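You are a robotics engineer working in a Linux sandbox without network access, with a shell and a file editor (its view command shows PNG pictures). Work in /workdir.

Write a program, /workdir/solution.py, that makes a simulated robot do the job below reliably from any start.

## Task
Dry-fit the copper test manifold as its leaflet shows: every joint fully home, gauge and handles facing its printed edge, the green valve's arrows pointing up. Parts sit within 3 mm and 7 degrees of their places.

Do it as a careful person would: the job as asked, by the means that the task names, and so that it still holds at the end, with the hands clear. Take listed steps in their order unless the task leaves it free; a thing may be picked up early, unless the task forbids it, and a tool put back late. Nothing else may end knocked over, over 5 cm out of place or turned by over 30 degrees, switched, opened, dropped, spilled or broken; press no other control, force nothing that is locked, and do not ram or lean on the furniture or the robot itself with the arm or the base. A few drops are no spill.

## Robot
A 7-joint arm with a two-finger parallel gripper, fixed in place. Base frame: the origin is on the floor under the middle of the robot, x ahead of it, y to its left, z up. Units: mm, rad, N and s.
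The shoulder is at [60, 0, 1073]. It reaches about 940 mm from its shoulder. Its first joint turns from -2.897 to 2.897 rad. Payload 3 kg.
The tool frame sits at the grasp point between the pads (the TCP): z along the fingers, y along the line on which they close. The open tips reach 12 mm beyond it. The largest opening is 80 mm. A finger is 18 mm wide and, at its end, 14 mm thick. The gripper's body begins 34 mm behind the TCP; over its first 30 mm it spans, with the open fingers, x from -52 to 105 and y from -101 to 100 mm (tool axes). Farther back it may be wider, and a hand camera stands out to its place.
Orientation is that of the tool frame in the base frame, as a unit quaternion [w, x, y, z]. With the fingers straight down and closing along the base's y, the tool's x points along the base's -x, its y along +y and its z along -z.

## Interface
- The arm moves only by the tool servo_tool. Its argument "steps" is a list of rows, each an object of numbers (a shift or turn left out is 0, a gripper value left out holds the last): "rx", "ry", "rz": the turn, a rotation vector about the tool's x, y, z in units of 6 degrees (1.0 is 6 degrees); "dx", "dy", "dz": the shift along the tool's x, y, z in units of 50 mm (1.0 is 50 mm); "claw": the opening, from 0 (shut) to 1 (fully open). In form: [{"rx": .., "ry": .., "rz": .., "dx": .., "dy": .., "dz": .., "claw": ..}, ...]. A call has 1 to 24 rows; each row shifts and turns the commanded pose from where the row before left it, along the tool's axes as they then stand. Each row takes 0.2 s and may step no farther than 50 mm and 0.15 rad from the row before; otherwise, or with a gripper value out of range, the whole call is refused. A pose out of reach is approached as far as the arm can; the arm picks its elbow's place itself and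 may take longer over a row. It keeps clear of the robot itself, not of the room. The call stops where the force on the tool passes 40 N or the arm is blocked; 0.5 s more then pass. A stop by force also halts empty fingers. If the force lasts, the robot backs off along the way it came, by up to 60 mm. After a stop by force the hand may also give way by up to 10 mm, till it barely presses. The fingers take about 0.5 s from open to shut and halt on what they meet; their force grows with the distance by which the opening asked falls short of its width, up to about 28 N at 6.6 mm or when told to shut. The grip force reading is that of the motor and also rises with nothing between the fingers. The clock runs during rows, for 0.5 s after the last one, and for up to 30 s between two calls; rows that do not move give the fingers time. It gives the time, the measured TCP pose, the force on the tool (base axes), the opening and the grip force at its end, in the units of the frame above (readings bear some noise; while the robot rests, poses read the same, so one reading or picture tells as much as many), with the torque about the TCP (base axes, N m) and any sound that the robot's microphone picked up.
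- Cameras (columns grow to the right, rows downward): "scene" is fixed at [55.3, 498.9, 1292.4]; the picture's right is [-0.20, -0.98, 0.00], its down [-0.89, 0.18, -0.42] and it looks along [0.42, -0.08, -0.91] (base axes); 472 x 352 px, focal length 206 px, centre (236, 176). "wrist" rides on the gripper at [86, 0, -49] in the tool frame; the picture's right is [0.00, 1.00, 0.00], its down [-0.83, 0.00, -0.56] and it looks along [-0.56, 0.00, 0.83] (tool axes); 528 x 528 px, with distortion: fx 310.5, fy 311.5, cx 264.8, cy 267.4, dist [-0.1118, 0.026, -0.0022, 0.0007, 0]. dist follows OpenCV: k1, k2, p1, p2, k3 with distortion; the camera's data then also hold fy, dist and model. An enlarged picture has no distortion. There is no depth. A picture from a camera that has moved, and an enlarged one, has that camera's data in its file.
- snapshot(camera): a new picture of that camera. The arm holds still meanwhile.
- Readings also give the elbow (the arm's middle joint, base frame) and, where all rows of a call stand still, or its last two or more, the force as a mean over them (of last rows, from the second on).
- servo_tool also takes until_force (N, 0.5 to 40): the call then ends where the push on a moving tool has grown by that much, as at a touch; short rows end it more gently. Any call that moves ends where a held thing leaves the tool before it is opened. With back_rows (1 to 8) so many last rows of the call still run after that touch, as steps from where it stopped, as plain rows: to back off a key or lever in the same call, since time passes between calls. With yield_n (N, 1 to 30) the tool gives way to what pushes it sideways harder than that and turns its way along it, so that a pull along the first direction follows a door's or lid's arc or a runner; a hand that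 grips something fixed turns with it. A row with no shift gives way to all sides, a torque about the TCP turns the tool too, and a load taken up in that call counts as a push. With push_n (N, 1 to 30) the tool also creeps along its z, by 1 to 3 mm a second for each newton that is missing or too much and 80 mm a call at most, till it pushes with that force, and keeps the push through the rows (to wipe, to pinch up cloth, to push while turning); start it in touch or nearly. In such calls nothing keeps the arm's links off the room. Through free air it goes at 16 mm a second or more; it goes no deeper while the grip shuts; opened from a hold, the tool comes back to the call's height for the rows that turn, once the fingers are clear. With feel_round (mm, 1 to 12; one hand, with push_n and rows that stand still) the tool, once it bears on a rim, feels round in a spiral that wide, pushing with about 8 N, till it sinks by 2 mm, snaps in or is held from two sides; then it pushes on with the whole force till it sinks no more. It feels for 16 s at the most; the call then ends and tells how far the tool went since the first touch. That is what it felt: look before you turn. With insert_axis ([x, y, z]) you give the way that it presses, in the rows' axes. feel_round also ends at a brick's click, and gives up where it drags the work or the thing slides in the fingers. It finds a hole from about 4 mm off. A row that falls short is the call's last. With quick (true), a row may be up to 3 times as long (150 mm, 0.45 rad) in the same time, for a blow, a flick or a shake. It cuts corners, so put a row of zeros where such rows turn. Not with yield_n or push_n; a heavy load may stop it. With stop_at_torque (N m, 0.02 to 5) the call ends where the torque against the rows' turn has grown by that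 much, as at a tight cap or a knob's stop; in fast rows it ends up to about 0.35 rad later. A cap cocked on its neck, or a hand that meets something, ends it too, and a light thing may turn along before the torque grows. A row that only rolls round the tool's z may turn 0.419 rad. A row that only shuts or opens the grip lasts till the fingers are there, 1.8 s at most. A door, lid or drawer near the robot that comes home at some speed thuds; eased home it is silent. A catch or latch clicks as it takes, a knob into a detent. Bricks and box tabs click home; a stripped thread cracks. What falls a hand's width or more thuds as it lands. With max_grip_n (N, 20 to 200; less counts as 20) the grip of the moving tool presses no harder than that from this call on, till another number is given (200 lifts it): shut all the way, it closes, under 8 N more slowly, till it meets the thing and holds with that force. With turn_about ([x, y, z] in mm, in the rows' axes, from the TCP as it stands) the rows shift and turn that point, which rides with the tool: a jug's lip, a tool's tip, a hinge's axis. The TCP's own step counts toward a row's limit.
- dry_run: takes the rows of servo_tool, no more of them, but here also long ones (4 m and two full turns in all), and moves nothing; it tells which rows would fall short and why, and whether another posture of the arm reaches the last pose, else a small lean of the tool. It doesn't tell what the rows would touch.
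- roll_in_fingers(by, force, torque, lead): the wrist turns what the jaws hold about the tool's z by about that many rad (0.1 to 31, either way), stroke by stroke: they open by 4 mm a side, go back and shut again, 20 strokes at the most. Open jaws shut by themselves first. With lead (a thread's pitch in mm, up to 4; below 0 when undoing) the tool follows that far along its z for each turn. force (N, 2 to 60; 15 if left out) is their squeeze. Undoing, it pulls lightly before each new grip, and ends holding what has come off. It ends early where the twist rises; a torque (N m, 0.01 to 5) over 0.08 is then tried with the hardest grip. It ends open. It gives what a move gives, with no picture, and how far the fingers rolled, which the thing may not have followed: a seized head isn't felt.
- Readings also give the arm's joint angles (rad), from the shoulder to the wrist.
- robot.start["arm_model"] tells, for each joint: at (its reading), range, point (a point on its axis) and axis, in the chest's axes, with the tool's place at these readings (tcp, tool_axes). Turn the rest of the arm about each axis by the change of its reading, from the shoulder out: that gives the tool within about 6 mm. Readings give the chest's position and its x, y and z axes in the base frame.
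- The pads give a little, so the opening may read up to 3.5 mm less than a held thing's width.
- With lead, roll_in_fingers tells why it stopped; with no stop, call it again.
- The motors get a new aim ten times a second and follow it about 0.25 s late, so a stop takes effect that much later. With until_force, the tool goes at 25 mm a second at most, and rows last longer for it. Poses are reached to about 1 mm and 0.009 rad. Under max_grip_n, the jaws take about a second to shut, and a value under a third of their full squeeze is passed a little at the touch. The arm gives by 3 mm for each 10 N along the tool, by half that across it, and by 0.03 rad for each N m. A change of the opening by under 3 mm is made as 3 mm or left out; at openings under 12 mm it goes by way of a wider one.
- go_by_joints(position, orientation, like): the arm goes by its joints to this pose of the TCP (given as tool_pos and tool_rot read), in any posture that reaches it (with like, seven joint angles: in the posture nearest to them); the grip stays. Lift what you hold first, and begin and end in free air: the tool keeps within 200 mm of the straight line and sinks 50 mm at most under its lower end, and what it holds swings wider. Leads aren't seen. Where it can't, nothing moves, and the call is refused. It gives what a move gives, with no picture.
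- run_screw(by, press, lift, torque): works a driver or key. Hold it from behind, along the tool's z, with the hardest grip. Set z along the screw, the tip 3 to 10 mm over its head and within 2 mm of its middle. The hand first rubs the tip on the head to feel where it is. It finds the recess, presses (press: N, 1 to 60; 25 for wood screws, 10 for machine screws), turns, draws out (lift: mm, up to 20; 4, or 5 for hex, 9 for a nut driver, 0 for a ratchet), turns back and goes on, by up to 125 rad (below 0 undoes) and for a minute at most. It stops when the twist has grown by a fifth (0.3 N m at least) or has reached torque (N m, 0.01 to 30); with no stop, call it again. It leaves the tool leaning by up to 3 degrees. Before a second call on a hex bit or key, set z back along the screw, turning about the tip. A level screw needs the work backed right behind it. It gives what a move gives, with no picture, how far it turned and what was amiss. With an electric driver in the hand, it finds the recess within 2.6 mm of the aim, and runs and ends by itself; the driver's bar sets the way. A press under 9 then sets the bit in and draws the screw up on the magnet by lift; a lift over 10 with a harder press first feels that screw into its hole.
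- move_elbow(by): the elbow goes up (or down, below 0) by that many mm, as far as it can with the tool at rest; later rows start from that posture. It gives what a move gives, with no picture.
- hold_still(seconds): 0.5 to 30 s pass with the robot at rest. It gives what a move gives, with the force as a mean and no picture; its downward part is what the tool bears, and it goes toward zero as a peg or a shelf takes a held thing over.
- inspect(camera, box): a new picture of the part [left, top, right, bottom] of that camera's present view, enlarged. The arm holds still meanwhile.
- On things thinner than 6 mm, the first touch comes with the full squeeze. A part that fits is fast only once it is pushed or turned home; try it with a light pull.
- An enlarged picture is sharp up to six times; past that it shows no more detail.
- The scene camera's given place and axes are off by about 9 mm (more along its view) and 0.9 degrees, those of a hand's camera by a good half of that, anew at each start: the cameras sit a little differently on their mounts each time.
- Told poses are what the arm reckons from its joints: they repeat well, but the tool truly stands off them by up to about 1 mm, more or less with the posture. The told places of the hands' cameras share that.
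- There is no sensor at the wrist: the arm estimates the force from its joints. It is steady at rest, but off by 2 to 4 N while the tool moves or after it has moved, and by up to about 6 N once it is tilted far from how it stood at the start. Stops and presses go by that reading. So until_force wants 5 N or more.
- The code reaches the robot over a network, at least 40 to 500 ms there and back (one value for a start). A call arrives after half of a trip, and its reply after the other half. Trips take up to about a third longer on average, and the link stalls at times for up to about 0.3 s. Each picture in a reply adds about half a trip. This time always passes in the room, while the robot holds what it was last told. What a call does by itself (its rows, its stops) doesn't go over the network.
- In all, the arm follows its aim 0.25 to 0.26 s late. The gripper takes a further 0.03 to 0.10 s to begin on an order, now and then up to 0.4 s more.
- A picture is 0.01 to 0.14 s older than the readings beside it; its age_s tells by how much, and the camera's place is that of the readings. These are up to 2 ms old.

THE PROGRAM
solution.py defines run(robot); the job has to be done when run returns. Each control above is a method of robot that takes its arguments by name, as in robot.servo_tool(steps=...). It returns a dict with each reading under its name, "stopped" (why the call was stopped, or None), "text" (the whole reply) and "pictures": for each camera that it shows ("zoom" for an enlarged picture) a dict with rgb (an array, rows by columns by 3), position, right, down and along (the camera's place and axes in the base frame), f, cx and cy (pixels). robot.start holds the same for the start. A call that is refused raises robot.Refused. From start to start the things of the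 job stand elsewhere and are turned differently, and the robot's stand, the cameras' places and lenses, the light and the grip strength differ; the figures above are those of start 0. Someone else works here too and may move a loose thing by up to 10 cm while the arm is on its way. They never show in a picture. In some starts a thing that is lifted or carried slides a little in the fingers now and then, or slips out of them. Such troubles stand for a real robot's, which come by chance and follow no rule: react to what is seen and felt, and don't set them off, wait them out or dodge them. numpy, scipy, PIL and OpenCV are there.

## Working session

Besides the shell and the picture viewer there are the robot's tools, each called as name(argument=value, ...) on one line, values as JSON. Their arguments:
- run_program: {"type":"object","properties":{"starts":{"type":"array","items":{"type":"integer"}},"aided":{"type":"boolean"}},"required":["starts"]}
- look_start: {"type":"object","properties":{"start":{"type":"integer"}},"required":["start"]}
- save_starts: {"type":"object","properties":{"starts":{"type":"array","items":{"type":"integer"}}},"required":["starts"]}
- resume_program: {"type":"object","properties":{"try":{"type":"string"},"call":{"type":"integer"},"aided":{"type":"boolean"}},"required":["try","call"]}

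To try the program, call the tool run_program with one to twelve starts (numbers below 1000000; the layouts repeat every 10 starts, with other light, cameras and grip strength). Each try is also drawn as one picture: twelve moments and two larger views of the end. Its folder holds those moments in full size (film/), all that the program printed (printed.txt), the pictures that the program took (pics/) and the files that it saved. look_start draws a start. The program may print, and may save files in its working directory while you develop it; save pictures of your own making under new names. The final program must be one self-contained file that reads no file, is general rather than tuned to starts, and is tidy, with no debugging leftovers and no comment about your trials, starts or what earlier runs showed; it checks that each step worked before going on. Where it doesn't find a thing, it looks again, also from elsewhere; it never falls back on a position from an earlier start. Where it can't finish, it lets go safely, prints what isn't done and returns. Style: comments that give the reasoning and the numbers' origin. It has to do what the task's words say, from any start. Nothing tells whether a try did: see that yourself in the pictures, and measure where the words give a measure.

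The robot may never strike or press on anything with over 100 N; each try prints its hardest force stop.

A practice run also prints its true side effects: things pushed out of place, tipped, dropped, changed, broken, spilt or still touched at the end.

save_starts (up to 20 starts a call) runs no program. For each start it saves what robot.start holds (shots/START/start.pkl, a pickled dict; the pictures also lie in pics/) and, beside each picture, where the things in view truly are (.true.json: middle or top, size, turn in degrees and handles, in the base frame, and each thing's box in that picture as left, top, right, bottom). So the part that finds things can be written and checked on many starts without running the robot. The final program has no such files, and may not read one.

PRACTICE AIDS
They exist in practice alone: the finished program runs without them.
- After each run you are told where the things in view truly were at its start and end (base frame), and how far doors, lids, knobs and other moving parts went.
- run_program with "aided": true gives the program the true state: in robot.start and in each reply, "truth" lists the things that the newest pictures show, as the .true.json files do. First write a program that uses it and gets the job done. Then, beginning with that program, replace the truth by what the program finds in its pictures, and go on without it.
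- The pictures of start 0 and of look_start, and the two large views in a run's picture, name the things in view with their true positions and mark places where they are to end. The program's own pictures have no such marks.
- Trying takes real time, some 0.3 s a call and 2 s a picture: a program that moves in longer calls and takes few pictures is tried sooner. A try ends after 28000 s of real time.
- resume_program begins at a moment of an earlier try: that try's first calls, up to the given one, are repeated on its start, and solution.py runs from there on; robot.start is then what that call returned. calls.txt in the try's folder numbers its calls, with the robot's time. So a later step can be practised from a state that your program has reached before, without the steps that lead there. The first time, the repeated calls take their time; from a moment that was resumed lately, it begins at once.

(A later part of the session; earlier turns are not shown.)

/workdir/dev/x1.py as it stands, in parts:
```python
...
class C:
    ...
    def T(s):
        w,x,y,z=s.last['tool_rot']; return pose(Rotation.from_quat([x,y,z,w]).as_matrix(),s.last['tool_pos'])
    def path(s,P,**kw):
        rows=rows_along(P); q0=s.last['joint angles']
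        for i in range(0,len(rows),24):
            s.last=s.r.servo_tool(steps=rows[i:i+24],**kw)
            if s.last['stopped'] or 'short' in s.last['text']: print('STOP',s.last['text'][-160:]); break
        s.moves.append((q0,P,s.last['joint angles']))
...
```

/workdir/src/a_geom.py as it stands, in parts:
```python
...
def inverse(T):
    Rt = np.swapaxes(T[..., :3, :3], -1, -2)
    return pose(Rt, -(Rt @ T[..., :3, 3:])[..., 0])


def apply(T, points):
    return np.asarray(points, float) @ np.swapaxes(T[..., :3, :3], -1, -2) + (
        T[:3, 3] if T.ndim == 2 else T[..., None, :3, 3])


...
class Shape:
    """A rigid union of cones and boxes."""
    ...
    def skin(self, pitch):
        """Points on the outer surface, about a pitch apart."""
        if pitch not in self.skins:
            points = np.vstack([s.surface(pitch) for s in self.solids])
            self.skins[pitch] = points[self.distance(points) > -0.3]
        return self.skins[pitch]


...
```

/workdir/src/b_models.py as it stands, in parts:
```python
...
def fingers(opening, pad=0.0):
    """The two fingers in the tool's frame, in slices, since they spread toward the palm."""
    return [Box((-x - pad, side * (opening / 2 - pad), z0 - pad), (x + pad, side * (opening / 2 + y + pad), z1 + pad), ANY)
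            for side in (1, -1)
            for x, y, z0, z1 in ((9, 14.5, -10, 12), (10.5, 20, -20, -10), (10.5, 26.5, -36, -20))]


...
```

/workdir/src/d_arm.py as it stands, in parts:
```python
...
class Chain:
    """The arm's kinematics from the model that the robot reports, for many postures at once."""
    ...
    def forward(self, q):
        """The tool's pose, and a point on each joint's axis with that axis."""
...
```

View /workdir/view/a.png

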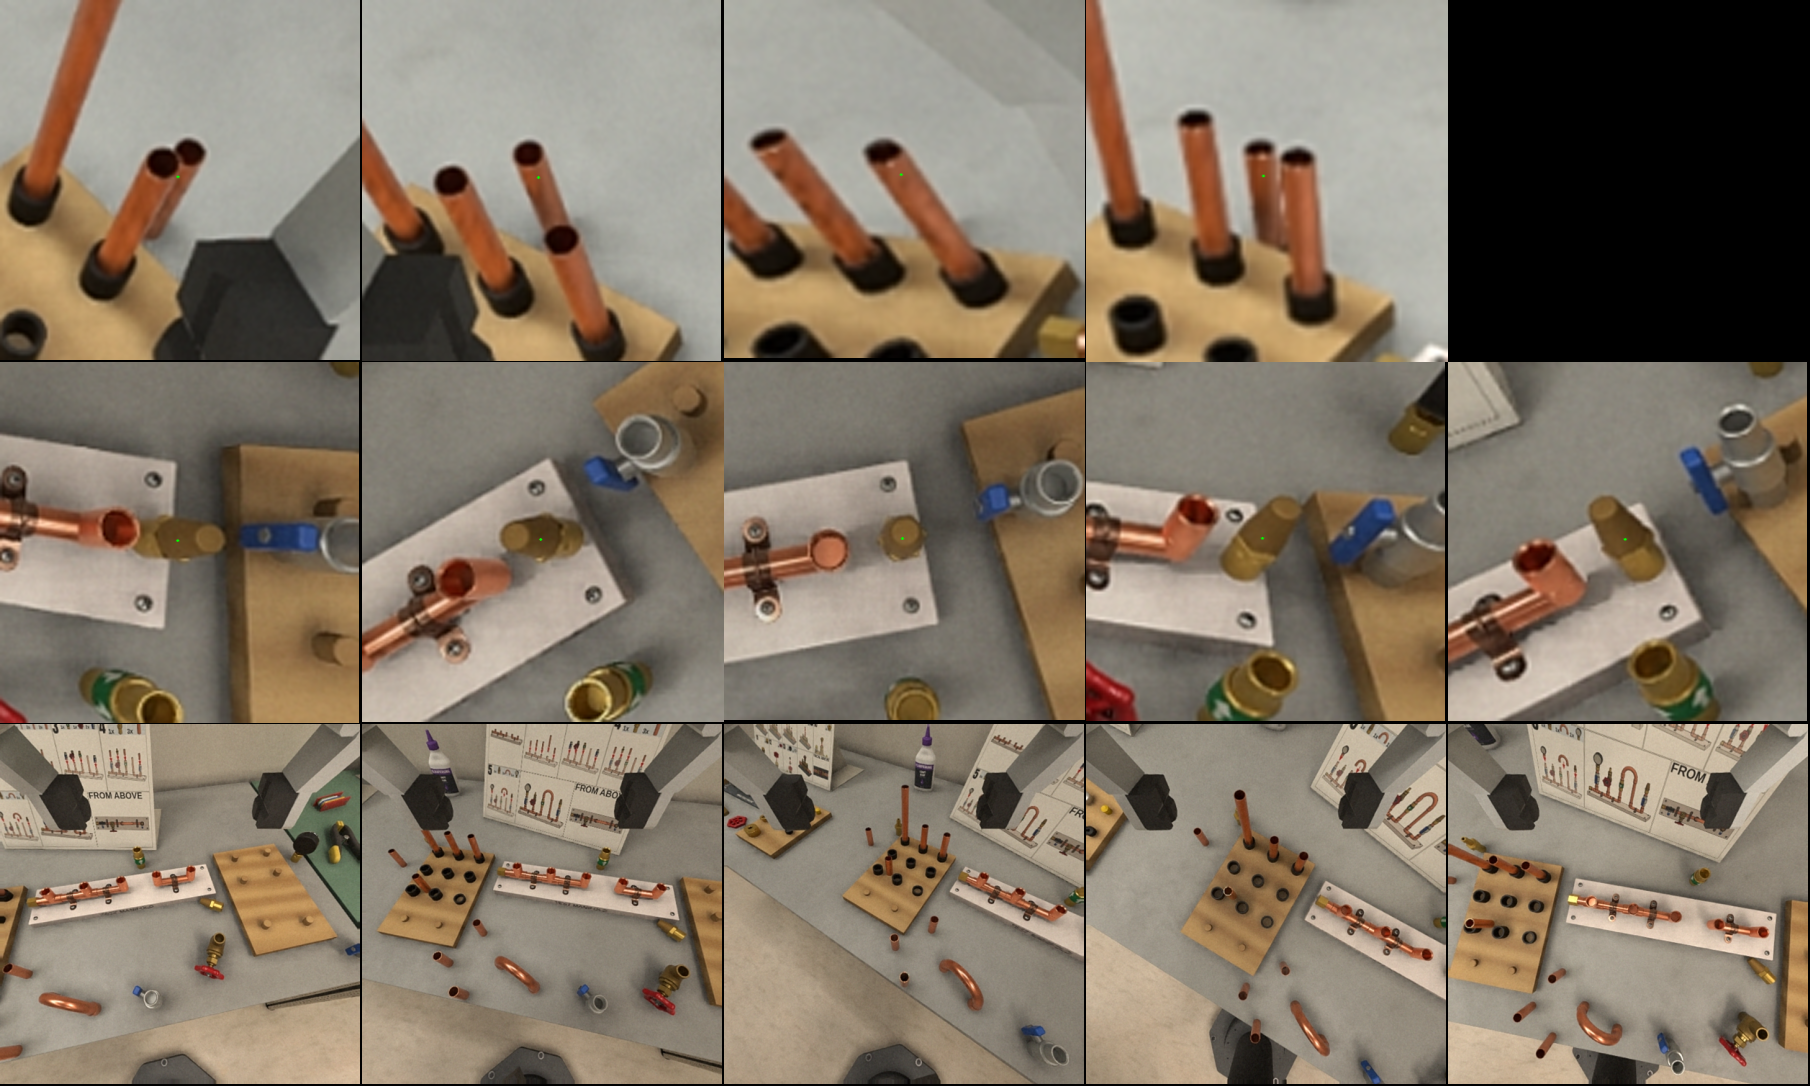

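```bash
cd /workdir && cat > dev/v.py <<'E'
import sys; sys.path.insert(0,'/workdir/dev')
from dlib import *
for s in (0,3,7):
    st=pickle.load(open(f'/workdir/shots/{s}/start.pkl','rb')); ch=Chain(st)
    q=np.array([st['joint angles']]); T,P,A=ch.forward(q)
    print(st['tool_pos'],st['tool_rot'],st['chest position'],T[0,:3,3])
    if s==0:
        print(apply(inverse(T[0]),P[0])); print(P[0]); print(ch.low,ch.high); print(st.keys(),st['pictures']['wrist'].keys())
        print(len(Shape(PALM).skin(11)),len(Shape(fingers(2)).skin(4)))
for s in range(20):
    st=pickle.load(open(f'/workdir/shots/{s}/start.pkl','rb')); print(st['tool_pos'],st['chest position'][2],end='; ')
E
python dev/v.py; grep -h -m3 "feel\|felt" runs/008_start2/printed.txt | cut -c1-600; grep -rh "robot's body" runs/*/printed.txt | head -3 | cut -c1-500
```

```text
[26.1, 412.9, 1028.8] [0.0, 0.0, 1.0, 0.0] [-0.0, -0.2, 1073.0] [  26.3   412.56 1028.61]
[[ -33.77 -412.75  -44.2 ]
 [ -33.77 -412.75  -44.2 ]
 [  33.75 -524.78 -331.83]
 [  42.27 -447.59 -359.96]
 [  12.82  -87.02 -207.03]
 [  12.82  -87.02 -207.03]
 [  -0.03    0.04 -100.  ]]
[[  60.     -0.18 1073.  ]
 [  60.     -0.18 1073.  ]
 [  -7.43 -112.05 1360.7 ]
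 [ -15.92  -34.85 1388.8 ]
 [  13.55  325.64 1235.69]
 [  13.55  325.64 1235.69]
 [  26.37  412.65 1128.61]]
[-2.86 -1.73 -2.86  0.1  -2.86 -0.58 -3.65] [2.86 1.73 2.86 3.04 2.86 3.12 2.08]
dict_keys(['stopped', 'text', 't', 'tool_pos', 'tool_rot', 'force', 'wrist_torque', 'grip_width', 'grip_force', 'joint angles', 'elbow', 'chest position', 'chest axes', 'pictures', 'arm_model']) dict_keys(['position', 'right', 'down', 'along', 'f', 'cx', 'cy', 'fy', 'dist', 'model', 'age_s', 'rgb'])
1509 936
[461.8, 148.3, 1028.9] [0.0, 0.0, 1.0, 0.0] [-0.1, 0.1, 1073.0] [ 461.42  148.62 1028.52]
[428.3, -126.6, 990.4] [-0.001, -0.001, 1.0, -0.001] [-0.1, 0.1, 1072.8] [ 427.65 -126.7   989.9 ]
[26.1, 412.9, 1028.8] 1073.0; [387.0, 136.7, 1096.6] 1073.1; [436.6, 281.4, 1098.8] 1073.0; [461.8, 148.3, 1028.9] 1073.0; [3.2, 407.2, 1052.0] 1073.0; [83.0, 431.7, 1048.1] 1073.1; [163.9, 471.8, 1057.0] 1073.0; [428.3, -126.6, 990.4] 1072.8; [427.4, 217.4, 1075.7] 1073.1; [461.7, 306.4, 1015.4] 1072.8; [446.6, 190.2, 1025.7] 1072.8; [-65.3, 405.6, 1035.9] 1072.9; [425.2, 112.7, 1005.4] 1073.1; [341.0, 444.1, 1098.0] 1073.1; [157.7, 527.1, 1013.5] 1073.0; [372.2, 311.3, 1028.5] 1073.2; [522.0, 198.3, 1081.8] 1072.8; [389.2, 289.6, 1037.1] 1072.9; [415.9, -71.6, 1076.6] 1073.0; [481.2, -137.9, 1058.2] 1072.9;   feel [559.5, 170.5, 812.3] F [0.0, 1.5, 0.1] w 15.3 42.7 the tool went since the first touch: [-0.1, -0.3, -16.0] stopped in row 2: it sank and bears again, or is held from two sides; the commanded pose is now the measured one
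  feel [559.7, -129.8, 811.2] F [-2.4, 0.0, 0.8] w 15.3 42.7 the tool went since the first touch: [-0.7, -0.1, -16.5] stopped in row 2: it sank and bears again, or is held from two sides; the commanded pose is now the measured one
  feel [561.8, 94.7, 836.8] F [-2.9, -0.1, -1.2] w 14.8 42.8 the tool went since the first touch: [1.7, -0.6, 0.0] stopped in row 2: it sank and bears again, or is held from two sides; the commanded pose is now the measured one
STOP [329.8, 14.5, 1030.7] F [-0.7, 0.0, 0.8] w 40.0 0.0 out of reach, approached as far as the arm can: row 4 (row 4: the arm would meet the robot's body; short by 12.0 mm and 0.122 rad)
STOP [329.9, 14.7, 1028.7] F [0.0, -0.5, 0.8] w 40.0 0.0 out of reach, approached as far as the arm can: row 1 (row 1: the arm would meet the robot's body; short by 42.0 mm and 0.0 rad)
STOP [329.8, 14.7, 1029.7] F [-0.6, -0.7, 1.1] w 40.0 0.1 out of reach, approached as far as the arm can: row 1 (row 1: the arm would meet the robot's body; short by 6.0 mm and 0.14 rad)
```

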